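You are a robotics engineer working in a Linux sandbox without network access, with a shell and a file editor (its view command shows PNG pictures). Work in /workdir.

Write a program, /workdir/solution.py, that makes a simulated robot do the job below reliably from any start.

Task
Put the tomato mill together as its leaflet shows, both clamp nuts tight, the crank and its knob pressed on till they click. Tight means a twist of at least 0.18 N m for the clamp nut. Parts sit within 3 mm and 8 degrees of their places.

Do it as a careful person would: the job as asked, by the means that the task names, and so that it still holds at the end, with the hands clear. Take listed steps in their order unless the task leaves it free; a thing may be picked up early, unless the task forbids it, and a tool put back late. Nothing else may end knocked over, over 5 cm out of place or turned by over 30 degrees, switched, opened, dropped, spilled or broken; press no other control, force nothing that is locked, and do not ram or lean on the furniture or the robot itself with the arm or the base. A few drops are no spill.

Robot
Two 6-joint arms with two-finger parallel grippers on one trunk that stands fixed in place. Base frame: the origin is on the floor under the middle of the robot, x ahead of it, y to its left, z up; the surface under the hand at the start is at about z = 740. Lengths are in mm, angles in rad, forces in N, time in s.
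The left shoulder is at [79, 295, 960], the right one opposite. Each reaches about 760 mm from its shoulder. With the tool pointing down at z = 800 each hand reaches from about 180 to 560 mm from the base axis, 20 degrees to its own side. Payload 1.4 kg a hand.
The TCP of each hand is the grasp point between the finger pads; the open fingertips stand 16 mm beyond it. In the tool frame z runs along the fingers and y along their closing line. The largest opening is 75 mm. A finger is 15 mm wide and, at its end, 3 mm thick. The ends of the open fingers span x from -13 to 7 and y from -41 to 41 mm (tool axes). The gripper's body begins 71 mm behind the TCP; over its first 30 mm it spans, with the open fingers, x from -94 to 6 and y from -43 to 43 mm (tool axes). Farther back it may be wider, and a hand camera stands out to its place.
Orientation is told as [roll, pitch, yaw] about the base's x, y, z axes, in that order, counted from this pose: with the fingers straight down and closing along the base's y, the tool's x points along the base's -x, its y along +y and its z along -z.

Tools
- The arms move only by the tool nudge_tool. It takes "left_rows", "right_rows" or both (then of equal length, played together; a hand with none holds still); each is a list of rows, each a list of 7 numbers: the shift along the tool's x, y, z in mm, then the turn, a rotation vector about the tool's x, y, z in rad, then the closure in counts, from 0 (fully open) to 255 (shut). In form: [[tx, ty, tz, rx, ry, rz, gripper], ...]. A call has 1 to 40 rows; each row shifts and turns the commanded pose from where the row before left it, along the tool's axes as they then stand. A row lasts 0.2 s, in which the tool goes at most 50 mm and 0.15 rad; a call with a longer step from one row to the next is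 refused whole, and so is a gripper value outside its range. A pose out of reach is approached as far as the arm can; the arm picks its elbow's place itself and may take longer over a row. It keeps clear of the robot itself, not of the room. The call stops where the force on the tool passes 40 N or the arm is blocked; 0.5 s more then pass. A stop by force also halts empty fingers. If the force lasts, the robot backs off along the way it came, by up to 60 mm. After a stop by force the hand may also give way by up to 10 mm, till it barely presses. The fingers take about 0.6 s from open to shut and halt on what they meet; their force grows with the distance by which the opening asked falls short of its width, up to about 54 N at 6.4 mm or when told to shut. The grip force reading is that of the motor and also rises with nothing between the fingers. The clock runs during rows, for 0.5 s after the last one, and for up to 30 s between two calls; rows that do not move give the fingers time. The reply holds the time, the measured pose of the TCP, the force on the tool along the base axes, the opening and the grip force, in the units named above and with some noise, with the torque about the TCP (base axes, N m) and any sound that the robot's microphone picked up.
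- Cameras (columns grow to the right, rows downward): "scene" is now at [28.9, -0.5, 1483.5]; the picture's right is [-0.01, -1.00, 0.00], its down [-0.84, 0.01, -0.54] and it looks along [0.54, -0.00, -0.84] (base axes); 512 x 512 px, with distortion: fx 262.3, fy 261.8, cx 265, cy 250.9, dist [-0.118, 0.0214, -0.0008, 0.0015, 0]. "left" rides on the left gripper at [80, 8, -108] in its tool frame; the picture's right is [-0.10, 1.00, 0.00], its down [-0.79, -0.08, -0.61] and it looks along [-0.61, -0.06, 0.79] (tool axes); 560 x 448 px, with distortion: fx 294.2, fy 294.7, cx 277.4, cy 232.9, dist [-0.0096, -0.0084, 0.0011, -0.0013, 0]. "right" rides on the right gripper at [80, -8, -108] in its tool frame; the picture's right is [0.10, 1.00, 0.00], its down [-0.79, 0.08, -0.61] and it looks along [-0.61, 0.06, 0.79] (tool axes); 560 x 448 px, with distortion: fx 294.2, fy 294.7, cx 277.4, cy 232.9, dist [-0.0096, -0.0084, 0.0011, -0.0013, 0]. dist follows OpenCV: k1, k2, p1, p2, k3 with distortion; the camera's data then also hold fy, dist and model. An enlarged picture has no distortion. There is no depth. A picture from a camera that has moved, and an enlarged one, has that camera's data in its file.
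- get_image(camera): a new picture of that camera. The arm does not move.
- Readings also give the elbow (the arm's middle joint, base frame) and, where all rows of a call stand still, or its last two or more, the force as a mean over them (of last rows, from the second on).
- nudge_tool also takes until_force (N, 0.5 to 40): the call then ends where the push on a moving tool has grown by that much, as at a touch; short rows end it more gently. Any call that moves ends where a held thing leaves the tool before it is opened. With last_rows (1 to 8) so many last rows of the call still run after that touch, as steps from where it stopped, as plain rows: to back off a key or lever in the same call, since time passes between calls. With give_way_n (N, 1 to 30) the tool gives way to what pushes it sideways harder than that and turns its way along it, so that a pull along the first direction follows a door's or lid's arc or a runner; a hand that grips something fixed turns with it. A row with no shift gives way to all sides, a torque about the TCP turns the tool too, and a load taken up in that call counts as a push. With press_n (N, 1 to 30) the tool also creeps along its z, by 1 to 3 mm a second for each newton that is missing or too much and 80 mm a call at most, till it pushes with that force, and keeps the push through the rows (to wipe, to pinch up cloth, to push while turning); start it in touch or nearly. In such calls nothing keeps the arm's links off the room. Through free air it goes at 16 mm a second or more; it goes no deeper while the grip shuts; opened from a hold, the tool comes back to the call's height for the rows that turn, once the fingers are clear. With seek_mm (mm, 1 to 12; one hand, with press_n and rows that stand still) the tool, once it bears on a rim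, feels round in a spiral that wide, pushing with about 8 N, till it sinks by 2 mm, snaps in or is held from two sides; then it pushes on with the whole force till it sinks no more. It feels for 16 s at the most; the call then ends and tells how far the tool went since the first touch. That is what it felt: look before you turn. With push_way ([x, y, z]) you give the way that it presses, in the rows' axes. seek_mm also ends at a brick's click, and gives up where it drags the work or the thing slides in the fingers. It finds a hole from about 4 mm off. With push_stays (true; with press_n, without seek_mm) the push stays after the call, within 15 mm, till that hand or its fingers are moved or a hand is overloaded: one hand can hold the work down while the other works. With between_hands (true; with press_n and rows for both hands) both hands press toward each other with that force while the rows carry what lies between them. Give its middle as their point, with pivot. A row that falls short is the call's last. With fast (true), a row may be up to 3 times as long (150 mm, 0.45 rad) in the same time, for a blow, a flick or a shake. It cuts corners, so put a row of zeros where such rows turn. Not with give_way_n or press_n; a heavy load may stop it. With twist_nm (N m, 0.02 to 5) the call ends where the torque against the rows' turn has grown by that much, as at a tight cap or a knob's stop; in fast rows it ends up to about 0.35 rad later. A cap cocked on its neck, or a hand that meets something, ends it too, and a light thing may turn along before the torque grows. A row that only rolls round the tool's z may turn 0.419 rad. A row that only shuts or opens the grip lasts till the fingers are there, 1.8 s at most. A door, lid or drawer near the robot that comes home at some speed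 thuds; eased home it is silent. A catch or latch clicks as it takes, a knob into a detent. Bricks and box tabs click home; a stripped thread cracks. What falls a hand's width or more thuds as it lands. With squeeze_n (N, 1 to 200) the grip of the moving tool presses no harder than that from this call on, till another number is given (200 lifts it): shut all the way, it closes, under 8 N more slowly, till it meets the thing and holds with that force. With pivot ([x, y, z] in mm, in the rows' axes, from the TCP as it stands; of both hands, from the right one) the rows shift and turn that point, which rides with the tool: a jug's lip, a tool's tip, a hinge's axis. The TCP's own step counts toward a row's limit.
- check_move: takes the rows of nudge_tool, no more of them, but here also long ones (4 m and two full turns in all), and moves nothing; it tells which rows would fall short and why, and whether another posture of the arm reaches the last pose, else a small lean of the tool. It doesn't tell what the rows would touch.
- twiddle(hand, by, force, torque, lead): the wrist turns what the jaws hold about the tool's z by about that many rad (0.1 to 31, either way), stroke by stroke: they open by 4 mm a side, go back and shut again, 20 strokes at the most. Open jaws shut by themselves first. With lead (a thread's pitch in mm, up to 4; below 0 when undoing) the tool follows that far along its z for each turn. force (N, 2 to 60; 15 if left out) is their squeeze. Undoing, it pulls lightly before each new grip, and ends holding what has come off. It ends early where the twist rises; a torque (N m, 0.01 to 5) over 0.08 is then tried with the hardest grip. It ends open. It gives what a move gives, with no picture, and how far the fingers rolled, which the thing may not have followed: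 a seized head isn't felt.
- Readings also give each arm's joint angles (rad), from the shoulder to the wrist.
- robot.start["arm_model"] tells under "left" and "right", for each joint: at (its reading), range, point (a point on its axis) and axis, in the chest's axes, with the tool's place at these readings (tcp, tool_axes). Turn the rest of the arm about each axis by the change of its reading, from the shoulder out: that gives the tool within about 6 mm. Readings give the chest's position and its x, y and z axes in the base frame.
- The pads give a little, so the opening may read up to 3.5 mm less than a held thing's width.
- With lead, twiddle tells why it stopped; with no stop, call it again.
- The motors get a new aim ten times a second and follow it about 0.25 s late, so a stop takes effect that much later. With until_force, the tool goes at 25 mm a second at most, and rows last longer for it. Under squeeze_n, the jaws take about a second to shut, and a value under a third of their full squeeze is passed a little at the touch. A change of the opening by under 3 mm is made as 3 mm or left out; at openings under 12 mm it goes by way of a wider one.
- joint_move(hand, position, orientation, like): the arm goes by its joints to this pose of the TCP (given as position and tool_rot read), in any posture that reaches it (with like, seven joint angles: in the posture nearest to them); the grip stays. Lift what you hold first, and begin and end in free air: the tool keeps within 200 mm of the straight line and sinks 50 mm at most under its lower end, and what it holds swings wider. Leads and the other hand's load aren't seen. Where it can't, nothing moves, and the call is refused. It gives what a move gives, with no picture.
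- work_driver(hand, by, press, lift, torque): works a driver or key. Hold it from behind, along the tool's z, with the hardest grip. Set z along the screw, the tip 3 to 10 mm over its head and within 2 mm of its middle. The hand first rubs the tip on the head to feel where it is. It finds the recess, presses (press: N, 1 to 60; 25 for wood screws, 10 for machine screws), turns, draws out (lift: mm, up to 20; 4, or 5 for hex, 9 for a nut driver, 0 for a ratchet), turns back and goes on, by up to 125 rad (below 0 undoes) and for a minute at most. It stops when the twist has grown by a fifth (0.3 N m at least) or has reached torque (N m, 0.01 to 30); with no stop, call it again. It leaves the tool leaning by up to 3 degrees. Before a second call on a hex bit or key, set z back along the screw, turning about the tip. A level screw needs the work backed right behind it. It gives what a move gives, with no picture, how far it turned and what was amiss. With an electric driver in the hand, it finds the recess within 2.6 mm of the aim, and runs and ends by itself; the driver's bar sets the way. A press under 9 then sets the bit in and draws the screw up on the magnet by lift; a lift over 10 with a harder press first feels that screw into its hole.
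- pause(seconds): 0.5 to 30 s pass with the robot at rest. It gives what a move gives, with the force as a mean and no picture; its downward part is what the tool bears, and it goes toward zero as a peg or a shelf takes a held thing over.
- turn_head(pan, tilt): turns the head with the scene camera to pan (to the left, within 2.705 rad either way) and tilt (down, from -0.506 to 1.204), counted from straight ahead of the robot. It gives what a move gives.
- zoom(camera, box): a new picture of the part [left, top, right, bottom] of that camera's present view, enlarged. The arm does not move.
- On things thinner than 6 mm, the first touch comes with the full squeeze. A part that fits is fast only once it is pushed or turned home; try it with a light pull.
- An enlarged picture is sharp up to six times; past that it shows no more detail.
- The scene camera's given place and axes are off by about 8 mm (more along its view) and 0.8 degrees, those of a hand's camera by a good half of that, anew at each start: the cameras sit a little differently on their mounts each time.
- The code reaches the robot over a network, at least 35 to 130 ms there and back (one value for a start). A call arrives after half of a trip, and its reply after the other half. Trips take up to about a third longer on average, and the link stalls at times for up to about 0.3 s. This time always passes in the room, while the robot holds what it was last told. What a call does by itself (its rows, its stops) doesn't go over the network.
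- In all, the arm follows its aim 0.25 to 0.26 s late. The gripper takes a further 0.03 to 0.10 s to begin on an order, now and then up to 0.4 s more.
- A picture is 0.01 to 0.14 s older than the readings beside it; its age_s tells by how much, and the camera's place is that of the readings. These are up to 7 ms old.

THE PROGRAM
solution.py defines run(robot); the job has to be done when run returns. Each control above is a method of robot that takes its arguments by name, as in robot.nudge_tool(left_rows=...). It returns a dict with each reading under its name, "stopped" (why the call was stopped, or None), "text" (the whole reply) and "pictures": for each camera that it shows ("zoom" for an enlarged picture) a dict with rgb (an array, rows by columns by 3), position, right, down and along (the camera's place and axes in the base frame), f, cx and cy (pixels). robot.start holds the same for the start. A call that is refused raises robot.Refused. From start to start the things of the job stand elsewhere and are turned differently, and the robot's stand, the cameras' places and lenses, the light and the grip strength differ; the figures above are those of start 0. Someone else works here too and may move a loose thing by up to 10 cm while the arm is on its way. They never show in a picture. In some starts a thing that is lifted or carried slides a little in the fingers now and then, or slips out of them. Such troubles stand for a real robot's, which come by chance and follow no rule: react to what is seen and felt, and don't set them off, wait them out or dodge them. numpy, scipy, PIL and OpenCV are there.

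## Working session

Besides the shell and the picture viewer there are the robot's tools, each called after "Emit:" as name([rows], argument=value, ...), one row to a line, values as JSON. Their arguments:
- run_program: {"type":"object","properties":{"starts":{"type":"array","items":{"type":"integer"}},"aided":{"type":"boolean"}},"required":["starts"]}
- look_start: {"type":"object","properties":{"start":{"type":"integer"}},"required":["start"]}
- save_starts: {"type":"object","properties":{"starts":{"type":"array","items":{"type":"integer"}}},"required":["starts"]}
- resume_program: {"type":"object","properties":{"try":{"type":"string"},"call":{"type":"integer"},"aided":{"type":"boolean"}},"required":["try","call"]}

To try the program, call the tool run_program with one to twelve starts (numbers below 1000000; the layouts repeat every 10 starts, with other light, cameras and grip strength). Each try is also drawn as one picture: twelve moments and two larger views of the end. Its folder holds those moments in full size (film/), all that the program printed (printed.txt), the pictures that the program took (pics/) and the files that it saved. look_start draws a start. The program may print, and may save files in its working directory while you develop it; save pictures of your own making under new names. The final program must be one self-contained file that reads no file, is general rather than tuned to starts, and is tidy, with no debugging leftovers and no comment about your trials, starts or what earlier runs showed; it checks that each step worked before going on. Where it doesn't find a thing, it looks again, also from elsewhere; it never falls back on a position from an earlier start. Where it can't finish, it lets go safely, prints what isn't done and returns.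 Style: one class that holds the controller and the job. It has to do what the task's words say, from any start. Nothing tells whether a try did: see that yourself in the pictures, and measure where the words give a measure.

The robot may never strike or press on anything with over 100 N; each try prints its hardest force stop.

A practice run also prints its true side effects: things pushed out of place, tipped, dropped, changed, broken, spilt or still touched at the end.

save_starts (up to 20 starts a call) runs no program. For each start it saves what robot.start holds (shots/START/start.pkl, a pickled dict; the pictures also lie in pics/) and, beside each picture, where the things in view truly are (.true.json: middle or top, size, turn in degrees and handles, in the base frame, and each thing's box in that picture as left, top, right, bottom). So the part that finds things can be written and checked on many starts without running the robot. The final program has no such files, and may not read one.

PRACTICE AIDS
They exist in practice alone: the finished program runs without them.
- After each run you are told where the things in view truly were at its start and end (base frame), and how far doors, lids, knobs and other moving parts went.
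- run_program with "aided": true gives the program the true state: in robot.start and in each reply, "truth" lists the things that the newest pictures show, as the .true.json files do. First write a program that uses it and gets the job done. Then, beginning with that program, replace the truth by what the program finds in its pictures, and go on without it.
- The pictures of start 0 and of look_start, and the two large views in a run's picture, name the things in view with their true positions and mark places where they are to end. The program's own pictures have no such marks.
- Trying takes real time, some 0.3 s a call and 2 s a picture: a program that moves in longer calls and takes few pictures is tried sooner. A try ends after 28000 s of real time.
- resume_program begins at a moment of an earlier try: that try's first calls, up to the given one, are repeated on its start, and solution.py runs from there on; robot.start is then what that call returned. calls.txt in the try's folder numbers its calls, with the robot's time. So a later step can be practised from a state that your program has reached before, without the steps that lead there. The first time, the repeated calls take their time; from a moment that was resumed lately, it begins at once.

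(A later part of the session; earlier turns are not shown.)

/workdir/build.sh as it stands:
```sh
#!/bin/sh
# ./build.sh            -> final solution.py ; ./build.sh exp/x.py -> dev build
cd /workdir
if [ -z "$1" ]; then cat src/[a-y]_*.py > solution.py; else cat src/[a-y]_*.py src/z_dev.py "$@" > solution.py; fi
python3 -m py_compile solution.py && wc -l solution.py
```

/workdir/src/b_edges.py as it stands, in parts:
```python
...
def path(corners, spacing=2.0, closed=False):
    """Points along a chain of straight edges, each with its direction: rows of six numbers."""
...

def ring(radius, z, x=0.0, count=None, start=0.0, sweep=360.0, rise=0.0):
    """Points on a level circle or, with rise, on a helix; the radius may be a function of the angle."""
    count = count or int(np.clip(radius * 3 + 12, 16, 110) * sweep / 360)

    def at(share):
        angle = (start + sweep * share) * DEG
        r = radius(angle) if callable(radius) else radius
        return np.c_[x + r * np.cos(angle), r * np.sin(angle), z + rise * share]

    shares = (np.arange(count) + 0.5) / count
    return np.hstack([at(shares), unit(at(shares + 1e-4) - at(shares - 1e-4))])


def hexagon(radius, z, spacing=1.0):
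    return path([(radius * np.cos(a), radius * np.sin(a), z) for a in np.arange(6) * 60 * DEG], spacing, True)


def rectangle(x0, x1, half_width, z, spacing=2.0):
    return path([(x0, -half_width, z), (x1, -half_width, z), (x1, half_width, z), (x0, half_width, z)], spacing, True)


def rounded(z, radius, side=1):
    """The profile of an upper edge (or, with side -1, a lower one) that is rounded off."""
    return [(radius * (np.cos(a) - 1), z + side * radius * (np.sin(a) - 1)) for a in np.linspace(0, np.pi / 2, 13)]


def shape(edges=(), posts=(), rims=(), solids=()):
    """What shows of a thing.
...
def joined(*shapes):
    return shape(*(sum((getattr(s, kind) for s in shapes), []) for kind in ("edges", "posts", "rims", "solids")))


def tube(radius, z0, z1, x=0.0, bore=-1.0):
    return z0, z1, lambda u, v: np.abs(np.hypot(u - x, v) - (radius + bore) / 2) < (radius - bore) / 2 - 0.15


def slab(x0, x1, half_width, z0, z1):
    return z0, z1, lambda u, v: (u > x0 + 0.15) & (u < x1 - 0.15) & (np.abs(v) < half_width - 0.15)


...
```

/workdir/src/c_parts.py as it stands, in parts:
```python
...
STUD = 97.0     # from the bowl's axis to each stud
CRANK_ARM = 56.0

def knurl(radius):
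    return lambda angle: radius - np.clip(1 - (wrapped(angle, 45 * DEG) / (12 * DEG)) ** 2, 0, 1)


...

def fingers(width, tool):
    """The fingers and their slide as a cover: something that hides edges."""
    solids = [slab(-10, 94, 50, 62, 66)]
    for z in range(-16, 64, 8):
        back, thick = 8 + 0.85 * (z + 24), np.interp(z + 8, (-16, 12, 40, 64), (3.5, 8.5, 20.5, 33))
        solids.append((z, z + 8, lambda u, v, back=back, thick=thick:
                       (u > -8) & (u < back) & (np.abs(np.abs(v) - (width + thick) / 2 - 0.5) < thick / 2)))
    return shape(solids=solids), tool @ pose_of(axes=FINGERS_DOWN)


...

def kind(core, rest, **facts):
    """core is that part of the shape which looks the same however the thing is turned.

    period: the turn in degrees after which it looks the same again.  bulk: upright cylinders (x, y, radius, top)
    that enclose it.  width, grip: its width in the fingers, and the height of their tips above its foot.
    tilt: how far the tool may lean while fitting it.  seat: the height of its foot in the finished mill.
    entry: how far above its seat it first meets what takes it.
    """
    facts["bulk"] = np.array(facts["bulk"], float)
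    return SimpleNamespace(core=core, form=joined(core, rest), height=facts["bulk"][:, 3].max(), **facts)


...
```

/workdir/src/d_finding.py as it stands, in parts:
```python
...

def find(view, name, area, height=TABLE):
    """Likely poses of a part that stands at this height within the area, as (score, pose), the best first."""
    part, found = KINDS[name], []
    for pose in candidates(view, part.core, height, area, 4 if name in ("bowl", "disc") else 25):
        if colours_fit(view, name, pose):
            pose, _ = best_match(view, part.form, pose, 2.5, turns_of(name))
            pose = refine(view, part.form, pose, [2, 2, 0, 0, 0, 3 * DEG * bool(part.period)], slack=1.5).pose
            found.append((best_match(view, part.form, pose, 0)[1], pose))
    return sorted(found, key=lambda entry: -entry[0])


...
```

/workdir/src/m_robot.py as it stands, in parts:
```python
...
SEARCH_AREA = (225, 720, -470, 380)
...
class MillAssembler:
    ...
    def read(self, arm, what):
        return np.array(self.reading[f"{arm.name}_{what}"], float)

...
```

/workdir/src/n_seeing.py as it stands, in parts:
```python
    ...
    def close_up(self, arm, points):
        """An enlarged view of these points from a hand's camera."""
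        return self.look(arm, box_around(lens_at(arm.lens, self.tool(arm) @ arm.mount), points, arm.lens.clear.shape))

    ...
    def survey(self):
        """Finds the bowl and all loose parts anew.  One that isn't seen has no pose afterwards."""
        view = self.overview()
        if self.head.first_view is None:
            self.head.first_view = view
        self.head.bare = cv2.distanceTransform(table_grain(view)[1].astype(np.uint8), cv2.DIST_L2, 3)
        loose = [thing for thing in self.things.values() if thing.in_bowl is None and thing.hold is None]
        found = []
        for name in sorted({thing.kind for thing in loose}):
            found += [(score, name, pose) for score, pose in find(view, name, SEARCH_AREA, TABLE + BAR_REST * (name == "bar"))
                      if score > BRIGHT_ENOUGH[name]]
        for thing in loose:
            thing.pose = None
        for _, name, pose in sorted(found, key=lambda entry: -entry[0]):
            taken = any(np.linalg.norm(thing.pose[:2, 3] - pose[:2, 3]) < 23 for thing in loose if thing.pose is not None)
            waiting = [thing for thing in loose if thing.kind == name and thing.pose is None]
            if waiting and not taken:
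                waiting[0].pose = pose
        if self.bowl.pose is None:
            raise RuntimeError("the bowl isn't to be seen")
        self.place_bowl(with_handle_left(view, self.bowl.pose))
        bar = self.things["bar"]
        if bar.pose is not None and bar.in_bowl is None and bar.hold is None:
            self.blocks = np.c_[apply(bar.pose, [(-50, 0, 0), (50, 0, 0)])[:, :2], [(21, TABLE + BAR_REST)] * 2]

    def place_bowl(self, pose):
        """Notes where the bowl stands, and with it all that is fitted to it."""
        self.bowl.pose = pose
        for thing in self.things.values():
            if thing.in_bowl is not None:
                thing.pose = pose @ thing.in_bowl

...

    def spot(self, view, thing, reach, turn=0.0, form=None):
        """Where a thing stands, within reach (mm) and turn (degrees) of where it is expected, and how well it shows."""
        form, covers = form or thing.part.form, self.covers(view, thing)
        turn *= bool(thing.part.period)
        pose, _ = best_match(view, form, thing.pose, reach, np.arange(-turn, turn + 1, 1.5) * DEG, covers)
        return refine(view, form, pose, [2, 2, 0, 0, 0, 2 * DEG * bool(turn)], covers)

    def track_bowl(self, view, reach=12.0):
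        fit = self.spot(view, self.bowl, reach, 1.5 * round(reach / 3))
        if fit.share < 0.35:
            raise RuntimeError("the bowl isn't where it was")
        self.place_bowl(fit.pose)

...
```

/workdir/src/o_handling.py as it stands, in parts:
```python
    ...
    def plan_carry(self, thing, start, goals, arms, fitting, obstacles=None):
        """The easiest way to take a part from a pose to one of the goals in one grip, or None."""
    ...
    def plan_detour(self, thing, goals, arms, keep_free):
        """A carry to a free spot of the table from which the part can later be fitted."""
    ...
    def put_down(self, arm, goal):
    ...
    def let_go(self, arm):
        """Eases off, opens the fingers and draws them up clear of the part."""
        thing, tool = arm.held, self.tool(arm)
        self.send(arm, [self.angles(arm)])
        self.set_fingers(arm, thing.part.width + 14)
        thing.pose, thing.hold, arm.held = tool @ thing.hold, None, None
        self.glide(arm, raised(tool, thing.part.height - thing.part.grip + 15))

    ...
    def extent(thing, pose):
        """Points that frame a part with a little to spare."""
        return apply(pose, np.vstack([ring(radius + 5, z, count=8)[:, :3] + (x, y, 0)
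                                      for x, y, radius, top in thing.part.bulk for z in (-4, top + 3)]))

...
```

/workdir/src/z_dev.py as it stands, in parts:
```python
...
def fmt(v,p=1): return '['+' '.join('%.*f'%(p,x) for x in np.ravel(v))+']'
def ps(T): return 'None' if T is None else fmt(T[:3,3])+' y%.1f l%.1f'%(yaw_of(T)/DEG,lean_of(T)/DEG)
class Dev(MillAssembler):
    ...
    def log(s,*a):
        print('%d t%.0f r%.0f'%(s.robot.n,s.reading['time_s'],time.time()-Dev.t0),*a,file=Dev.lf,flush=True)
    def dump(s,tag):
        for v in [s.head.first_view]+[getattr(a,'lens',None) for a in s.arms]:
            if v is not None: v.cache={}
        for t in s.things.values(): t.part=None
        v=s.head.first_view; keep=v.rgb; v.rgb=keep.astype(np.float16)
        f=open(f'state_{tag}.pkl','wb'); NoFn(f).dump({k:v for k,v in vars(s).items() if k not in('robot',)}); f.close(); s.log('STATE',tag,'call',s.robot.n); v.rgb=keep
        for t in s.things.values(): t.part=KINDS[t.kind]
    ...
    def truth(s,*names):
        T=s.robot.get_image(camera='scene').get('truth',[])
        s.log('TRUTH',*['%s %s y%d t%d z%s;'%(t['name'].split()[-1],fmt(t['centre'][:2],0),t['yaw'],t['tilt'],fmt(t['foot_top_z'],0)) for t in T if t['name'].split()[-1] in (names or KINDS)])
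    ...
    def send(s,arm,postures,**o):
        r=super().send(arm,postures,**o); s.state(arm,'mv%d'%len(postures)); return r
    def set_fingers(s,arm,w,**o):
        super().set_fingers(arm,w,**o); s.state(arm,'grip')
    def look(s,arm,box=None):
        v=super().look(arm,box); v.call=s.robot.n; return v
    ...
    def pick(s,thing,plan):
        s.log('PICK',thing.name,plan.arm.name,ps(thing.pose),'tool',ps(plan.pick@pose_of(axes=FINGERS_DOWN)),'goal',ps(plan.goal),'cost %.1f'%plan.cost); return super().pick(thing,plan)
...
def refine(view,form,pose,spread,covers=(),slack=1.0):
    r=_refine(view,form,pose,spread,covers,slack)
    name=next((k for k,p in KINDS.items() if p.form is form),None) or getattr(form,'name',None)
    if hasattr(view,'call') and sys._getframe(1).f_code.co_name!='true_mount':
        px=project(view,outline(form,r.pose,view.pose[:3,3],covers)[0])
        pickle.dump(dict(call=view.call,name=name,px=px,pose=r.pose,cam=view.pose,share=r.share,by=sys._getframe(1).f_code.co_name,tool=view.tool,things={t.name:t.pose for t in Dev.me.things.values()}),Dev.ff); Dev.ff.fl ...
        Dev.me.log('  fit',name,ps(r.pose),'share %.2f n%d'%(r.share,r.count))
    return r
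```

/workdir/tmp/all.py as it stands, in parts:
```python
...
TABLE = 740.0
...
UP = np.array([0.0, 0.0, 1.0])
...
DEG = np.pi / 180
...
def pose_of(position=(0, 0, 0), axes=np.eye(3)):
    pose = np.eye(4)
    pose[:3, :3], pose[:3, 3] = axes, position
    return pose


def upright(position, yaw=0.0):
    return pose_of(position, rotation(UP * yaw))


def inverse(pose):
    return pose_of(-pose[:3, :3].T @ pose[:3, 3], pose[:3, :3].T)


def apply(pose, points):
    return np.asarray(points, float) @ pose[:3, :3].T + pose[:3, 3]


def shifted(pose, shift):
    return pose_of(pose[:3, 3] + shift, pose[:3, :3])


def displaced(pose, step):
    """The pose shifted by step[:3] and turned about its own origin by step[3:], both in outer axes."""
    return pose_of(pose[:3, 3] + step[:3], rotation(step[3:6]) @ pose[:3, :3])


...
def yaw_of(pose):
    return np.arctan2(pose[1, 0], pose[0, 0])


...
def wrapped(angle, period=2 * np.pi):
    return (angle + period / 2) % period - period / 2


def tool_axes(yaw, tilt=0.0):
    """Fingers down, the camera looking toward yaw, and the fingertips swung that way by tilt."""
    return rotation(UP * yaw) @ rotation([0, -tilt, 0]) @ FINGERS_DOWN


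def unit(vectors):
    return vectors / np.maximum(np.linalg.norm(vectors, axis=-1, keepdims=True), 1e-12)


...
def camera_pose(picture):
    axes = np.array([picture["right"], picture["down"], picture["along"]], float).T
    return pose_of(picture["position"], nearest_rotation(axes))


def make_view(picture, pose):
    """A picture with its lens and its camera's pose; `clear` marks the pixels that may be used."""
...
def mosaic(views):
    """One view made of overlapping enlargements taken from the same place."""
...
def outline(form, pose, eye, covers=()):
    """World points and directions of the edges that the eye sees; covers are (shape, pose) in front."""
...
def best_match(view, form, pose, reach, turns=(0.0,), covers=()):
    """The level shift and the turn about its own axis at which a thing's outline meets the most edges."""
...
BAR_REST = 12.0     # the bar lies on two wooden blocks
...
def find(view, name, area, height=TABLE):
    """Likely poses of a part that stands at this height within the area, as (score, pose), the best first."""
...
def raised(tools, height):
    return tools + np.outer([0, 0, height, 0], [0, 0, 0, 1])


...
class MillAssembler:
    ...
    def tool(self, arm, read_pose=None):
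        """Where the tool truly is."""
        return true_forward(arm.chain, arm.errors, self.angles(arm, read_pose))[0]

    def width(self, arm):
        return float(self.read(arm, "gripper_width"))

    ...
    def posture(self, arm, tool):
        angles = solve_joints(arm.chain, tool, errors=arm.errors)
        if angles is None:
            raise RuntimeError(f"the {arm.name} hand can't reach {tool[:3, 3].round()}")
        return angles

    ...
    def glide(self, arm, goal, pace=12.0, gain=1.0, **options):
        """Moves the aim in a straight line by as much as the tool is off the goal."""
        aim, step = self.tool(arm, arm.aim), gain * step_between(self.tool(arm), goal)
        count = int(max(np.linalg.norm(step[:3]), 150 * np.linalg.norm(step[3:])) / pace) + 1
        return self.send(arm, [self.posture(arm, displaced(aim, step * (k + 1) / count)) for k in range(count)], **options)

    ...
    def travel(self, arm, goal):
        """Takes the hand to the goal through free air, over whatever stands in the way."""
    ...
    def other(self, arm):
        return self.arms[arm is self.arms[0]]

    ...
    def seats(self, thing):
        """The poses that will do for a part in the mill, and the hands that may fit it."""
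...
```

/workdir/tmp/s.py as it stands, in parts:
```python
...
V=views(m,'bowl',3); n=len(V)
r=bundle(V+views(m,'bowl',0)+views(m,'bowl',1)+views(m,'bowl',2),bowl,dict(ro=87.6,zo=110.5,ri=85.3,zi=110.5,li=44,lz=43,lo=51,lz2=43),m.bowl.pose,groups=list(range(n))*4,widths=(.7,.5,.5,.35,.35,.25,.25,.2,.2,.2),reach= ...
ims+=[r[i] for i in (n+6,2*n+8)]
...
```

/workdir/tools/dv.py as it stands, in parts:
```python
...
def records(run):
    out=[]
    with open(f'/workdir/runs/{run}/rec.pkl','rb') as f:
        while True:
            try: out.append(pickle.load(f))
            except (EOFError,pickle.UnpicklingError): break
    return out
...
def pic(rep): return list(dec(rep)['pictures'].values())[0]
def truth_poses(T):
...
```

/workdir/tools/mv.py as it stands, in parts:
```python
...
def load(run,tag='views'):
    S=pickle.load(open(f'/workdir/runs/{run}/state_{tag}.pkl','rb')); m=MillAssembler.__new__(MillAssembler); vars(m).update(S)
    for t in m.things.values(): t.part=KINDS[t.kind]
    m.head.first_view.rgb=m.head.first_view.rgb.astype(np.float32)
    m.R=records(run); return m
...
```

View /workdir/tmp/a.png

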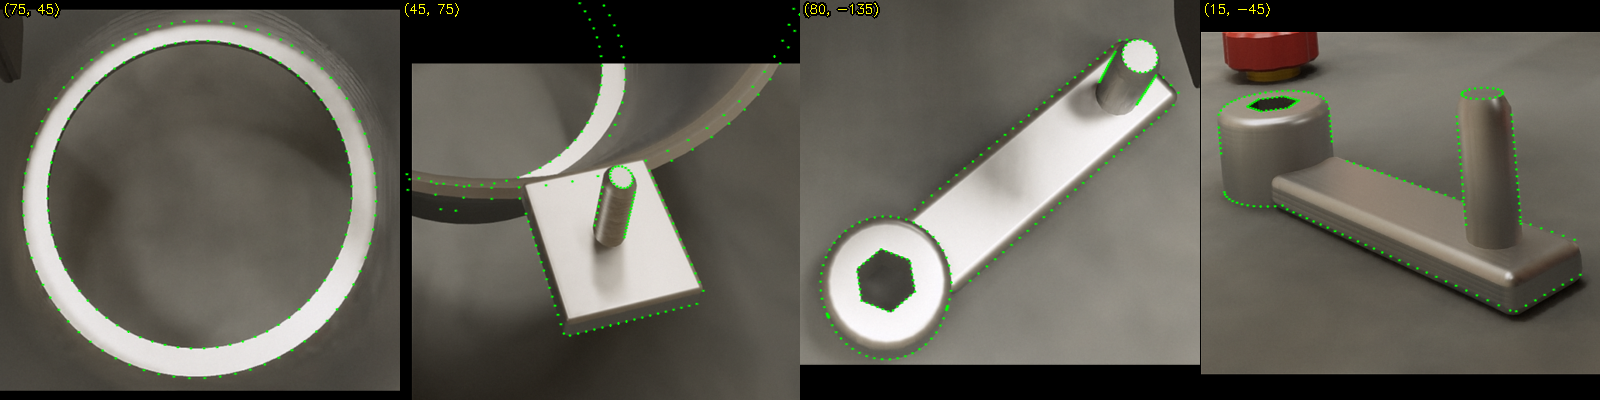

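```bash
cd /workdir && sed -i 's/dict(ro=87.6,zo=110.5,ri=85.3,zi=110.5/dict(ro=87.9,zo=109.8,ri=85.2,zi=111.4/; s/widths=(.7,.5,.5,.35,.35,.25,.25,.2,.2,.2),reach=0/widths=(.35,.35,.3,.3,.25,.25,.2,.2,.2,.2),reach=2/' tmp/s.py && python3 tmp/s.py | head -3
python3 - <<'E'
s=open('/workdir/src/c_parts.py').read()
a=s.index("def knurl"); b=s.index("def fingers(")
s=s[:a]+'''def knurled(radius, z):
    return ring(lambda a: radius - 0.85 * np.clip(1 - (wrapped(a, 45 * DEG) / (10.7 * DEG)) ** 2, 0, 1), z, count=64)


def blade(start):
    def at(radius, share):
        angle = (start + 140 * share) * DEG
        return radius * np.cos(angle), radius * np.sin(angle), 2 + 20.3 * share ** 1.9

    return [path([at(12, 0), at(45, 0)]), path([at(12, 1), at(45, 1)]),
            path([at(46, share) for share in np.linspace(0, 1, 30)], 2.5)]


def tab(side):
    plan = path([(side * x, side * y, 0) for x, y in ((88, -13), (110, -13), (110, 13), (88, 13))])
    return shape([ring(2, 130, side * STUD)], [(side * STUD, 2.8, 113, 128)],
                 [(plan, rounded(108, 0.7, -1) + rounded(112, 0.7))],
                 [tube(2.8, 112, 129, side * STUD), slab(side * STUD - 12.6, side * STUD + 12.6, 12.6, 108.5, 111.5)])


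'''+s[b:]
a=s.index("def kind(")
s=s[:a]+'''def kind(round_part, rest=shape(), stand_in=shape(), **facts):
    """round_part looks the same however the thing is turned; in a search, stand_in takes the place of the rest.

    period: the turn in degrees after which it looks the same again; keyed: whether that turn matters in the mill.
    bulk: upright cylinders (x, y, radius, top) that enclose it.  plain: the least match that counts as seeing it.
    width, grip: its width in the fingers, and the height of their tips above its foot.
    tilt: how far the tool may lean while fitting it.  seat: the height of its foot in the finished mill.
    entry: how far above its seat it first meets what takes it.
    """
    facts = {"period": 0, "keyed": False, **facts, "bulk": np.array(facts["bulk"], float)}
    return SimpleNamespace(core=joined(round_part, stand_in), form=joined(round_part, rest),
                           height=facts["bulk"][:, 3].max(), **facts)


KINDS = {
    "bowl": kind(
        shape([ring(87.2, 109.7), ring(85, 111), ring(43.85, 43), ring(50.8, 43)],
              solids=[tube(r + 2.4, z, z + 1, bore=r) for z in range(48, 109, 2) for r in [51.6 + (z - 47) * 0.54]]),
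        joined(tab(-1), tab(1)),
        period=180, plain=0.28, width=26, grip=104,
        bulk=[(x, y, 10, top) for r, top in ((79, 111), (66, 85)) for x, y in ring(r, 0, count=30)[:, :2]]
        + [(x, 0, radius, top) for x in (-STUD, STUD) for radius, top in ((18, 112), (4, 130))]
        + [(0, y, 13, 112) for y in range(100, 181, 16)]),
    "disc": kind(
        shape([ring(49.9, 3), ring(4.5, 23)], [(0, 6, 4, 20)], solids=[tube(6, 3, 20.5), tube(50, 0, 2.8)]),
        plain=0.48, width=12, grip=9, tilt=20, seat=43, entry=6, bulk=[(0, 0, 50, 3), (0, 0, 6, 23)]),
    "paddle": kind(
        shape([ring(10.95, 25)], [(0, 5, 30, 82), (0, 11, 14, 24), (0, 4.7, 84, 94)],
              solids=[tube(5, 25, 83), tube(4.3, 83, 94.5), tube(11, 0, 24.8)]),
        shape(blade(0) + blade(180) + [hexagon(3.57, 97)]), shape([ring(3.3, 97)]),
        period=180, keyed=True, plain=0.42, width=10, grip=62, tilt=45, seat=46, entry=20,
        bulk=[(0, 0, 46, 22), (0, 0, 6, 97)]),
    "bar": kind(
        shape([ring(8.1, 4.7)]),
        shape([rectangle(-110, 110, 14, 4.7, 4.0), ring(3.6, 4.7, -STUD), ring(3.6, 4.7, STUD)],
              solids=[(0, 4.7, lambda u, v: (np.abs(u) < 110) & (np.abs(v) < 13.9) & (np.hypot(u, v) > 8.2)
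                       & (np.hypot(np.abs(u) - STUD, v) > 3.7))]),
        period=180, keyed=True, plain=0.5, width=28, grip=-5, tilt=45, seat=112, entry=31,
        bulk=[(x, 0, 17, 5) for x in range(-96, 97, 16)]),
    "bush": kind(
        shape([ring(12, 17), ring(5.47, 17), ring(12, 8), ring(7.75, 0)], [(0, 12, 8, 17)],
              solids=[tube(12, 8, 17, bore=5.5), tube(7.75, 0, 8, bore=5.5)]),
        plain=0.65, width=24, grip=9, tilt=20, seat=109, entry=34, bulk=[(0, 0, 12, 17)]),
    "nut": kind(
        shape([ring(3.25, 15)], solids=[tube(13.2, 5.1, 14), tube(12.2, 14, 14.8)]),
        shape([knurled(13, 15), knurled(13.97, 14), knurled(13.97, 5)]), shape([ring(13.6, 14), ring(13.6, 5)]),
        period=45, plain=0.6, width=27.5, grip=3.5, tilt=0, seat=117, entry=13, bulk=[(0, 0, 14, 15)]),
    "crank": kind(
        shape([], [(0, 11, 7, 13)], [(ring(10.95, 0), [(0, 0)] + rounded(16, 2))], [tube(10.7, 0.5, 15)]),
        shape([hexagon(5.15, 16), ring(3, 27, CRANK_ARM)], [(CRANK_ARM, 4, 7, 24)],
              [(path([(12, -8, 0), (66, -8, 0), (66, 8, 0), (12, 8, 0)]), rounded(0, 1.5, -1) + rounded(6, 1.5))],
              [slab(0, 65.6, 7.6, 1, 5), tube(4, 5, 24.5, CRANK_ARM)]), shape([ring(4.7, 16)]),
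        period=360, keyed=True, plain=0.5, width=21, grip=6.5, tilt=15, seat=129, entry=14,
        bulk=[(0, 0, 11, 16), (CRANK_ARM, 0, 4, 27)] + [(x, 0, 10, 6) for x in range(16, 61, 11)]),
    "knob": kind(
        shape([ring(10.95, 0)], [(0, 10.95, 1, 20)], [(ring(13.9, 0), [(-3, 22), (0, 28.2)] + rounded(40, 5.9))],
              [tube(10.9, 0, 22), tube(13.4, 28, 35)]),
        plain=0.5, width=28, grip=21, tilt=15, seat=135, entry=21, bulk=[(0, 0, 14, 40)]),
}
'''
open('/workdir/src/c_parts.py','w').write(s)
s=open('/workdir/src/b_edges.py').read()
a=s.index("def ring("); b=s.index("def hexagon")
s=s[:a]+'''def ring(radius, z, x=0.0, count=None):
    """Points on a level circle, whose radius may be a function of the angle."""
    count = count or int(np.clip(radius * 3 + 12, 16, 100))

    def at(angle):
        r = radius(angle) if callable(radius) else radius
        return np.c_[x + r * np.cos(angle), r * np.sin(angle), np.full(count, z)]

    angles = (np.arange(count) + 0.5) * 2 * np.pi / count
    return np.hstack([at(angles), unit(at(angles + 1e-3) - at(angles - 1e-3))])


'''+s[b:]
open('/workdir/src/b_edges.py','w').write(s)
import re
s=open('/workdir/src/m_robot.py').read(); s=re.sub(r'BRIGHT_ENOUGH = .*\n','',s); open('/workdir/src/m_robot.py','w').write(s)
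s=open('/workdir/src/n_seeing.py').read(); s=s.replace('BRIGHT_ENOUGH[name]','KINDS[name].plain'); open('/workdir/src/n_seeing.py','w').write(s)
s=open('/workdir/src/o_handling.py').read(); s=s.replace('thing.part.period','thing.part.keyed'); open('/workdir/src/o_handling.py','w').write(s)
E
cat > tools/tfind.py <<'E'
# survey test on recorded runs: true vs false scores
import sys; sys.path.insert(0,'/workdir/tools')
from dv import *
for run in sys.argv[1:]:
    R=records(run); Z=[pic(r[2]) for r in R if r[0]=='zoom' and r[1]['camera']=='scene'][:6]
    v=mosaic([make_view(p,camera_pose(p)) for p in Z]); s=int(run.split('start')[1])%10
    T=truth_poses(json.load(open(f'/workdir/shots/{s}/pics/000_scene.true.json'))['things'])
    if s==9 and len(T)<9: T.append(('nut',upright((624,254,740))))
    o=[]; t0=time.time()
    for n in KINDS:
        F=find(v,n,SEARCH_AREA,TABLE+BAR_REST*(n=='bar')); tr=[p for k,p in T if k==n]
        ok=lambda p,q: np.linalg.norm(p[:2,3]-q[:2,3])<35 and (not KINDS[n].keyed or abs(wrapped(yaw_of(p)-yaw_of(q),KINDS[n].period*DEG))<.15)
        o.append('%s %s/%.2f'%(n,','.join('%.2f'%max([sc for sc,p in F if ok(p,q)]+[0]) for q in tr),max([sc for sc,p in F if not any(ok(p,q) for q in tr)]+[0])))
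    print(run,'%.0fs'%(time.time()-t0),'  '.join(o),flush=True)
E
(OMP_NUM_THREADS=1 python3 tools/tfind.py 009_start2{0,1,2,3} > tmp/f1.txt 2>&1 &  OMP_NUM_THREADS=1 python3 tools/tfind.py 009_start2{4,5,7,9} > tmp/f2.txt 2>&1; wait); cat tmp/f1.txt tmp/f2.txt
```

```text
ro=87.43(0.02) zo=110.23(0.02) ri=85.68(0.02) zi=111.45(0.02) li=44.03(0.02) lz=42.97(0.05) lo=51.03(0.02) lz2=43.02(0.06)
  shares [0.67 0.64 0.57 0.49 0.44 0.7  0.62 0.26 0.68 0.49 0.72 0.83 0.74 0.62 0.03 0.87 0.69 0.03 0.76 0.64 0.51 0.31 0.47 0.4  0.42 0.67 0.78 0.34 0.71 0.63 0.7  0.78 0.69 0.63 0.55 0.54 0.63 0.3  0.61
 0.44] own rms [0.69 0.69 0.54 0.19 0.1  0.08] yaw -87.3
009_start20 17s bowl 0.71/0.00  disc 0.87/0.38  paddle 0.68/0.37  bar 0.96/0.33  bush 1.02/0.37  nut 0.87,0.86/0.00  crank 0.67/0.36  knob 0.91/0.00
009_start21 18s bowl 0.78/0.00  disc 0.89/0.36  paddle 0.73/0.35  bar 0.93/0.37  bush 1.01/0.43  nut 0.85,0.88/0.00  crank 0.64/0.34  knob 0.83/0.00
009_start22 17s bowl 0.72/0.00  disc 0.75/0.31  paddle 0.77/0.28  bar 0.99/0.35  bush 1.05/0.41  nut 0.91,0.89/0.00  crank 0.59/0.38  knob 0.91/0.46
009_start23 19s bowl 0.75/0.00  disc 0.73/0.40  paddle 0.78/0.42  bar 1.02/0.38  bush 1.01/0.39  nut 0.90,0.88/0.00  crank 0.63/0.38  knob 1.01/0.47
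009_start24 19s bowl 0.47/0.00  disc 0.64/0.37  paddle 0.54/0.35  bar 0.78/0.32  bush 0.97/0.47  nut 0.86,0.87/0.00  crank 0.61/0.32  knob 0.70/0.52
009_start25 17s bowl 0.77/0.00  disc 0.78/0.35  paddle 0.77/0.41  bar 1.02/0.36  bush 0.89/0.47  nut 0.90,0.87/0.00  crank 0.63/0.37  knob 0.96/0.00
009_start27 19s bowl 0.67/0.00  disc 0.81/0.36  paddle 0.74/0.40  bar 0.84/0.34  bush 0.99/0.34  nut 0.84,0.86/0.00  crank 0.68/0.36  knob 0.90/0.00
009_start29 19s bowl 0.66/0.00  disc 0.67/0.33  paddle 0.72/0.49  bar 0.82/0.36  bush 0.95/0.44  nut 0.88,0.83/0.00  crank 0.67/0.35  knob 0.98/0.46
```

```bash
cd /workdir && python3 - <<'E'
s=open('src/c_parts.py').read()
s=s.replace("ring(87.2, 109.7), ring(85, 111)","ring(87.05, 109.8), ring(85.25, 111)").replace("plain=0.5, width=28, grip=21","plain=0.56, width=28, grip=21").replace("plain=0.5, width=21","plain=0.47, width=21").replace("plain=0.42","plain=0.44")
open('src/c_parts.py','w').write(s)
s=open('src/n_seeing.py').read()
a=s.index("    def spot(")
s=s[:a]+'''    def spot(self, view, thing, reach, turn=0.0):
        """Where a thing stands, within reach (mm) and turn (degrees) of where it is expected, and how well it shows."""
        part, covers = thing.part, self.covers(view, thing)
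        pose, _ = best_match(view, part.form, thing.pose, reach, turns_within(part, turn), covers)
        return refine(view, part.form, pose, [2, 2, 0, 0, 0, 2 * DEG * bool(part.period)], covers)

    def line_up(self, view, things, point, reach, turn=0.0, rise=0.0, within=np.inf):
        """Fits several things as one, or only what they have within a distance of a point.

        The fit's `change` takes their expected poses to the seen ones.
        """
        rows = np.vstack([np.hstack(outline(thing.part.form, thing.pose, view.pose[:3, 3], self.covers(view, thing)))
                          for thing in things]) - np.r_[point, 0, 0, 0]
        form = shape([rows[np.linalg.norm(rows[:, :3], axis=1) < within]])
        pose, _ = best_match(view, form, pose_of(point), reach, np.arange(-turn, turn + 0.5) * DEG)
        fit = refine(view, form, pose, [2, 2, rise, 0, 0, 2 * DEG * bool(turn)])
        fit.change = fit.pose @ pose_of(-point)
        return fit

    def mill(self):
        return [self.bowl] + [thing for thing in self.things.values() if thing.in_bowl is not None]

    def track_mill(self, view, reach=10.0):
        """Corrects where the bowl stands, by all that a wide view shows of the mill."""
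        self.place_bowl(raised(self.bowl.pose, TABLE - self.bowl.pose[2, 3]))
        fit = self.line_up(view, self.mill(), self.bowl.pose[:3, 3], reach, round(reach / 2), 1.0)
        if fit.share < 0.3:
            raise RuntimeError("the bowl isn't where it was")
        self.place_bowl(fit.change @ self.bowl.pose)

    def check_hold(self, arm, view):
        """Measures how the held part sits in the fingers."""
        thing, part = arm.held, arm.held.part
        local = SimpleNamespace(**{**vars(view), "pose": arm.mount})
        covers = [fingers(self.width(arm), np.eye(4))]
        pose, _ = max((best_match(local, part.form, raised(thing.hold, z), 4, turns_within(part, 0), covers)
                       for z in (0, -2, 2, 4, 6)), key=lambda match: match[1])
        fit = refine(local, part.form, pose, [2, 1, 2, 0.7 * DEG, 2 * DEG, 3 * DEG * bool(part.period)], covers)
        if fit.share < 0.35:
            raise RuntimeError(f"the {thing.kind} doesn't sit in the fingers as it should")
        thing.hold, thing.pose = fit.pose, view.tool @ fit.pose
'''
open('src/n_seeing.py','w').write(s)
s=open('src/o_handling.py').read().replace('track_bowl','track_mill'); open('src/o_handling.py','w').write(s)
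s=open('src/d_finding.py').read()
s=s.replace("def find(",'''def turns_within(part, degrees):
    """The turns to try for a part whose own turn is roughly known; a nut's never is."""
    degrees = degrees if part.period > 90 else part.period / 2
    return np.arange(-degrees, degrees + 1, 1.5) * DEG


def find(''')
open('src/d_finding.py','w').write(s)
s=open('src/z_dev.py').read()
s=s.replace("or getattr(form,'name',None)","or sys._getframe(2).f_code.co_name")
open('src/z_dev.py','w').write(s)
E
cat > exp/d3.py <<'E'
BASE=dict(paddle='disc',bush='paddle',crank='paddle',nut='bowl',knob='crank')
class X(Dev):
    def fetch(self, thing):
        for _ in range(6):
            goals, arms = self.seats(thing)
            plan = self.plan_carry(thing, thing.pose, goals, arms, True)
            detour = not plan and self.plan_detour(thing, goals, arms, np.zeros((0,4)))
            if self.pick(thing, plan or detour):
                if plan: return plan
                self.put_down(detour.arm, detour.goal)
        raise RuntimeError('fetch')
    def watch(self, arm, point, up=0):
        o=self.other(arm); d=point-o.chain.points[0]; yaw=np.arctan2(d[1],d[0])
        if o.parked:
            self.set_fingers(o,75)
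            self.travel(o, pose_of(np.r_[point[:2]-185*np.array([np.cos(yaw),np.sin(yaw)]),915+up], tool_axes(yaw,(35 if not up else 10)*DEG)))
        self.close_up(o, point+np.array([[x,y,z] for x in(-20,20) for y in(-20,20) for z in(-20,30)])*(3 if up else 1)); self.log('WATCH')
    def wiggle(self, arm, radius, twist=0):
        aim=self.tool(arm,arm.aim)
        steps=[np.r_[radius*np.cos(a),radius*np.sin(a),0,0,0,twist*np.sin(2*a)] for a in np.arange(8)*45*DEG]+[np.zeros(6)]
        self.send(arm,[self.posture(arm,displaced(aim,s)) for s in steps])
    def hover(self, thing):
        plan=self.fetch(thing); arm,part=plan.arm,thing.part
        thing.local=inverse(self.work_place)@plan.goal
        seat=lambda h=0: raised(self.bowl.pose@thing.local,h)
        self.travel(arm, seat(part.entry+38)@inverse(thing.hold))
        self.track_mill(self.look(arm))
        v=self.close_up(arm, np.vstack([self.extent(thing, self.tool(arm) @ thing.hold),apply(seat(),ring(12,0)[:,:3])]))
        self.check_hold(arm, v)
        if thing.kind in BASE:
            f=self.line_up(v,[self.things[BASE[thing.kind]]],seat(part.entry)[:3,3],3,within=16); self.log('   peg',fmt(f.change[:3,3],2))
            if f.share>.5: thing.local=inverse(self.bowl.pose)@f.change@seat()
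        self.glide(arm, seat(part.entry+12)@inverse(thing.hold))
        self.glide(arm, seat(part.entry+4)@inverse(thing.hold),6)
        f=self.line_up(self.look(arm),self.mill(),seat()[:3,3],2); self.log('   low',fmt(f.change[:3,3],2))
        if f.share>.4: self.place_bowl(f.change@self.bowl.pose)
        return arm
    def lower(self,arm,depth=2,watch=True):
        thing=arm.held; part=thing.part
        seat=lambda h=0: raised(self.bowl.pose@thing.local,h)@inverse(thing.hold)
        if watch: self.watch(arm,(self.bowl.pose@thing.local)[:3,3]+UP*part.entry, 60 if part.seat<100 else 0)
        height=lambda: self.tool(arm)[2,3]-seat()[2,3]
        lag=lambda: self.tool(arm)[2,3]-self.tool(arm,arm.aim)[2,3]
        n=0
        for _ in range(40):
            off=((self.bowl.pose@thing.local)-self.tool(arm)@thing.hold)[:2,3]
            self.log('   height %.1f lag %.1f off'%(height(),lag()), fmt(off))
            if lag()>7:
                if height()<depth or n==5: break
                n+=1; self.wiggle(arm,0.7+.8*n)
            else:
                inside=height()<part.entry-3
                down=min(6,9-lag()) if inside else 2 if np.linalg.norm(off)<1 else 0.7
                self.send(arm,[self.posture(arm,shifted(self.tool(arm,arm.aim),np.r_[off*(0.6 if height()>part.entry-.5 else 0.2),-down]))])
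        if watch: self.watch(arm,(self.bowl.pose@thing.local)[:3,3], 60 if part.seat<100 else 0)
        self.truth('bowl',thing.kind)
        return arm
    def finish(self,arm):
        thing=arm.held
        self.let_go(arm); thing.in_bowl=inverse(self.bowl.pose)@upright(np.r_[thing.pose[:2,3],self.bowl.pose[2,3]+thing.part.seat],yaw_of(thing.pose))
        self.place_bowl(self.bowl.pose)
        self.glide(arm,raised(self.tool(arm),15))
        v=self.look(arm); self.track_mill(v); f=self.spot(v,thing,5,6); thing.in_bowl=inverse(self.bowl.pose)@f.pose; self.log('IN BOWL',ps(thing.in_bowl)); self.place_bowl(self.bowl.pose)
        self.truth('bowl',thing.kind); self.work_place=self.bowl.pose
        self.dump(thing.name.replace(' ',''))
E
cat > exp/r.py <<'E'
def run(robot):
    import traceback
    m=X.load(robot,'012_start21','pulled')
    try:
        for n in ('disc','paddle','bar','bush'): m.finish(m.lower(m.hover(m.things[n]),watch=n=='bush'))
    except Exception: m.log(traceback.format_exc()); print('EXC')
E
./build.sh exp/d3.py exp/r.py
```

```text
1447 solution.py
```

Emit:
resume_program(try="012_start21", call=125, aided=true)

```text
start 21: the program ran to its end; ended at 392 s after 143 calls; force stops 0; side effects: none; picture: runs/015_start21/film.png
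truly, at the start (base frame, mm): tomato mill bowl middle [565.0, -22.0, 805.0], turned -88.0 degrees; sieve disc middle [353.0, -139.0, 751.0], turned 116.0 degrees; mill paddle middle [538.0, -247.0, 789.0], turned 84.0 degrees; bridge bar middle [568.0, -345.0, 754.0], turned 7.0 degrees; bearing bush middle [405.0, -15.0, 748.0], turned -21.0 degrees; clamp nut middle [656.0, 172.0, 747.0], turned 141.0 degrees; clamp nut middle [446.0, 154.0, 747.0], turned -166.0 degrees; mill crank middle [354.0, 222.0, 753.0], turned 169.0 degrees; crank knob middle [360.0, 104.0, 760.0], turned 58.0 degrees; mozzarella slice middle [457.0, 278.0, 754.0], turned -90.0 degrees; mozzarella slice middle [460.0, 342.0, 754.0], turned 90.0 degrees; sausage slice middle [523.0, 278.0, 754.0], turned -53.0 degrees; tomato half middle [526.0, 342.0, 756.0], turned 127.0 degrees; prep board middle [557.0, 310.0, 744.0], turned -90.0 degrees; sausage slice middle [589.0, 278.0, 754.0], turned -16.0 degrees; tomato half middle [592.0, 342.0, 756.0], turned 164.0 degrees
truly, at the end (base frame, mm): tomato mill bowl middle [452.0, 16.0, 805.0], turned -177.0 degrees; sieve disc middle [402.0, 14.0, 794.0], turned 159.0 degrees; mill paddle middle [403.0, 14.0, 834.0], turned -177.0 degrees; bridge bar middle [403.0, 14.0, 855.0], turned 93.0 degrees; bearing bush middle [403.0, 14.0, 858.0], turned -8.0 degrees; clamp nut middle [656.0, 172.0, 747.0], turned 141.0 degrees; clamp nut middle [446.0, 154.0, 747.0], turned -166.0 degrees; mill crank middle [354.0, 222.0, 753.0], turned 169.0 degrees; crank knob middle [261.0, 139.0, 760.0], turned 27.0 degrees; mozzarella slice middle [457.0, 278.0, 754.0], turned -90.0 degrees; sausage slice middle [523.0, 278.0, 754.0], turned -53.0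 degrees; prep board middle [557.0, 310.0, 744.0], turned -90.0 degrees; wooden rest middle [568.0, -345.0, 746.0], turned 7.0 degrees; leaflet middle [807.0, -139.0, 873.0], turned -91.0 degrees; tomato half middle [658.0, 342.0, 756.0], turned -159.0 degrees
```

```bash
cd /workdir; tools/l 015 | grep -v '^ *[~^]' | grep -v ' mv[0-9]' ; python3 tools/fits.py 015_start21 s=380 c=4
```

```text
0 t228 PICK disc right [359.3 -258.9 740.0] y0.0 l0.0 tool [358.1 -259.2 766.1] y10.0 l15.0 goal [400.4 11.3 783.0] y22.4 l0.0 cost 7.8
2 t235 grip r [249.8 -450.2 998.8] y-29.8 l0.2 lag [0.2 0.2 1.2] F [-0.1 0.2 -1.2] w 33.9 
4 t238 learn (34, 0.15, '[-0.07 -0.43 -0.12 0.03 0.04 -0.07]')
4 t238 fit disc [359.4 -258.8 740.0] y-0.0 l0.0 share 0.74 n157
11 t246 grip r [357.5 -259.5 765.0] y9.9 l14.8 lag [0.6 0.2 1.0] F [-0.6 0.0 -0.7] w 10.8 
14 t251 fit track_mill [398.8 11.3 740.3] y-0.1 l0.0 share 0.53 n318
15 t251 fit disc [4.4 0.2 23.8] y-169.8 l165.4 share 0.86 n110
15 t251 hold change [-0.04 0.19 -0.84 -0.07 -0.18 -0.00]
18 t254 fit hover [399.4 12.9 783.3] y0.0 l0.0 share 0.44 n148
18 t254 low [0.65 1.59 0.00]
18 t254 height 8.9 lag -0.5 off [1.4 0.7]
19 t255 height 8.1 lag -0.6 off [1.1 1.2]
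20 t256 height 6.7 lag -1.3 off [0.9 1.3]
21 t257 height 5.5 lag -1.8 off [0.4 0.2]
22 t258 height 4.0 lag -1.3 off [0.7 0.7]
23 t258 height 1.8 lag -1.5 off [0.5 0.2]
24 t259 height 0.4 lag 3.1 off [0.2 0.1]
25 t260 height 0.1 lag 8.7 off [0.2 0.0]
26 t260 TRUTH bowl [452 16] y-177 t0 z[740 870]; disc [402 14] y159 t1 z[783 807];
28 t262 grip r [397.8 11.4 808.5] y32.4 l14.1 lag [0.2 0.5 -0.9] F [-0.7 -0.1 -0.5] w 25.8 
31 t264 fit track_mill [399.8 12.7 740.5] y0.2 l0.0 share 0.46 n393
31 t264 fit disc [398.8 12.3 783.5] y22.8 l0.0 share 0.61 n151
31 t264 IN BOWL [0.3 -1.0 43.0] y110.2 l0.0
32 t264 TRUTH bowl [452 16] y-177 t0 z[740 870]; disc [402 14] y159 t0 z[783 806];
32 t264 STATE disc call 32
32 t264 PICK paddle right [532.5 -250.8 740.0] y83.1 l0.0 tool [531.8 -250.5 818.9] y-26.9 l10.0 goal [399.8 12.7 786.5] y-177.4 l0.0 cost 7.0
33 t266 grip r [397.7 11.6 847.5] y32.4 l14.0 lag [0.5 0.8 3.2] F [0.7 0.8 -1.1] w 31.6 
35 t269 learn False
35 t269 fit paddle [536.1 -251.6 740.0] y83.7 l0.0 share 0.63 n288
41 t276 grip r [536.0 -251.3 819.0] y-26.4 l9.9 lag [0.0 -0.6 -2.0] F [0.8 -0.2 0.2] w 8.8 
44 t284 fit track_mill [399.5 13.3 739.9] y-0.4 l0.0 share 0.39 n353
45 t284 fit paddle [14.1 0.3 76.4] y70.2 l170.3 share 0.68 n265
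45 t284 hold change [0.70 0.32 -1.47 0.08 -0.20 0.11]
45 t284 fit hover [397.4 12.7 805.9] y0.0 l0.0 share 0.10 n48
45 t284 peg [-2.17 -0.62 0.00]
48 t287 fit hover [399.2 13.0 785.9] y0.0 l0.0 share 0.43 n296
48 t287 low [-0.35 -0.27 0.00]
48 t287 height 23.6 lag 1.1 off [-0.6 -0.2]
49 t288 height 20.1 lag -0.4 off [0.6 0.4]
50 t288 height 18.6 lag -0.0 off [-0.2 -0.1]
51 t289 height 16.7 lag 0.2 off [-0.1 -0.5]
52 t290 height 11.1 lag 0.5 off [-1.0 -0.4]
53 t291 height 3.8 lag -0.8 off [0.3 0.3]
54 t292 height 0.1 lag 1.5 off [0.3 -0.2]
55 t292 height -0.3 lag 7.1 off [0.3 -0.4]
56 t292 TRUTH bowl [452 16] y-177 t0 z[740 870]; paddle [402 14] y-177 t0 z[786 883];
58 t294 grip r [399.3 13.6 863.2] y72.3 l9.5 lag [0.3 0.8 0.1] F [-0.2 -0.1 -0.9] w 23.8 
61 t297 fit track_mill [399.6 13.0 741.0] y0.6 l0.0 share 0.48 n597
61 t297 fit paddle [399.1 13.1 787.0] y-177.7 l0.0 share 0.54 n288
61 t297 IN BOWL [-0.1 -0.5 46.0] y-90.5 l0.0
62 t297 TRUTH bowl [452 16] y-177 t0 z[740 870]; paddle [402 14] y-177 t0 z[786 883];
62 t297 STATE paddle call 62
62 t297 PICK bar right [561.8 -348.2 752.0] y6.4 l0.0 tool [560.6 -348.3 764.1] y6.4 l15.0 goal [399.6 13.0 853.0] y92.8 l0.0 cost 9.1
63 t299 grip r [399.1 14.9 928.7] y72.4 l9.9 lag [0.9 0.3 -0.3] F [2.9 1.7 0.6] w 49.8 
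65 t303 learn False
65 t303 fit bar [566.3 -348.4 752.0] y6.6 l0.0 share 0.79 n156
73 t311 grip r [565.1 -348.1 763.7] y6.8 l14.9 lag [1.1 -0.1 -0.4] F [-1.9 -0.1 -0.7] w 27.4 
76 t317 fit track_mill [399.0 13.7 740.8] y-0.7 l0.0 share 0.54 n253
77 t317 fit bar [2.3 0.1 10.0] y-179.8 l165.6 share 0.67 n162
77 t317 hold change [0.39 0.10 -1.54 0.30 -0.57 -0.13]
80 t320 fit hover [399.6 11.2 852.8] y0.0 l0.0 share 0.44 n282
80 t320 low [0.55 -2.45 -0.00]
80 t320 height 35.6 lag 1.0 off [0.7 -2.4]
81 t321 height 32.4 lag -1.6 off [1.2 -1.3]
82 t321 height 31.3 lag -1.9 off [0.9 -0.6]
83 t322 height 30.3 lag -2.2 off [0.7 -0.3]
84 t323 height 29.5 lag -1.1 off [0.7 -0.4]
85 t324 height 27.4 lag -1.2 off [0.2 0.1]
86 t325 height 23.7 lag 1.2 off [-0.4 -0.9]
87 t326 height 17.1 lag 0.5 off [-0.4 0.2]
88 t326 height 12.3 lag 1.8 off [-0.4 -0.1]
89 t327 height 5.9 lag 1.4 off [-0.5 0.0]
90 t328 height -0.1 lag 1.4 off [-0.9 -0.2]
91 t329 height -0.4 lag 7.0 off [-0.7 -0.7]
92 t329 TRUTH bowl [452 16] y-177 t0 z[740 870]; bar [402 13] y93 t0 z[853 858];
94 t331 grip r [399.1 11.9 862.9] y92.3 l14.7 lag [1.3 -0.3 -0.2] F [0.8 1.2 0.6] w 42.6 
97 t333 fit track_mill [399.8 11.3 740.6] y0.3 l0.0 share 0.45 n581
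97 t333 fit bar [399.9 11.2 852.6] y91.9 l0.0 share 0.78 n142
97 t333 IN BOWL [0.1 0.2 112.0] y179.5 l0.0
98 t333 TRUTH bowl [452 16] y-177 t0 z[740 870]; bar [402 13] y93 t0 z[853 858];
98 t333 STATE bar call 98
98 t333 PICK bush left [278.8 -160.5 740.0] y-10.2 l0.0 tool [278.1 -159.4 766.1] y-60.2 l15.0 goal [399.8 11.3 849.6] y12.4 l0.0 cost 6.5
100 t340 grip l [250.2 449.4 999.3] y30.0 l0.3 lag [-0.3 0.4 0.4] F [0.0 0.9 -0.9] w 45.6 
102 t347 learn (28, 0.09, '[0.36 -0.03 0.01 0.02 -0.02 0.08]')
102 t347 fit bush [277.1 -159.5 740.0] y-10.2 l0.0 share 0.85 n125
110 t356 grip l [276.7 -158.5 766.9] y-60.2 l14.9 lag [-1.3 -1.1 2.6] F [1.4 -1.7 -0.4] w 22.3 
113 t360 fit track_mill [401.0 11.6 740.8] y0.4 l0.0 share 0.53 n517
114 t360 fit bush [4.6 0.0 24.4] y129.0 l165.1 share 0.75 n113
114 t360 hold change [-1.22 0.02 -1.84 -0.17 0.02 -0.00]
114 t360 fit hover [401.1 12.0 883.8] y0.0 l0.0 share 0.66 n41
114 t360 peg [0.07 0.39 0.00]
117 t363 fit hover [400.5 12.1 849.8] y0.0 l0.0 share 0.48 n588
117 t363 low [-0.55 0.16 -0.00]
118 t364 grip r [250.1 -449.0 998.8] y-29.7 l0.3 lag [-0.2 -0.6 1.2] F [0.1 -0.5 -0.5] w 75.0 
120 t368 WATCH
120 t368 height 36.9 lag -0.5 off [-1.7 -0.9]
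121 t369 height 36.8 lag 0.1 off [-0.3 0.7]
122 t370 height 32.8 lag -2.0 off [0.3 -0.3]
123 t370 height 32.8 lag 0.1 off [-0.6 -0.4]
124 t371 height 31.4 lag 0.6 off [-0.3 -0.8]
125 t372 height 29.4 lag 0.7 off [-0.7 -1.1]
126 t373 height 25.7 lag 2.9 off [-0.3 -0.1]
127 t374 height 20.0 lag 3.2 off [-0.4 0.2]
128 t375 height 18.9 lag 7.8 off [-0.9 0.2]
129 t377 height 18.9 lag 7.8 off [-1.0 0.2]
130 t380 height 18.9 lag 7.8 off [-0.8 0.7]
131 t382 height 18.9 lag 7.8 off [-1.2 -0.1]
132 t384 height 9.3 lag -1.7 off [0.0 0.2]
133 t385 height 4.6 lag -0.4 off [-0.1 -0.0]
134 t386 height 1.5 lag 2.5 off [-0.4 0.5]
135 t387 height 1.0 lag 8.0 off [-0.4 0.5]
136 t387 WATCH
137 t387 TRUTH bowl [452 16] y-177 t0 z[740 870]; bush [403 13] y-8 t0 z[851 869];
139 t390 grip l [398.4 11.7 876.5] y-37.2 l14.9 lag [1.1 1.2 -0.9] F [-0.2 0.0 0.0] w 38.4 
142 t392 fit track_mill [401.5 11.7 740.5] y0.3 l0.0 share 0.55 n681
142 t392 fit bush [402.2 11.5 849.5] y13.2 l0.0 share 0.74 n101
142 t392 IN BOWL [0.2 0.6 109.0] y100.1 l0.0
143 t392 TRUTH bowl [452 16] y-177 t0 z[740 870]; bush [403 14] y-8 t0 z[850 867];
143 t392 STATE bush call 143
```

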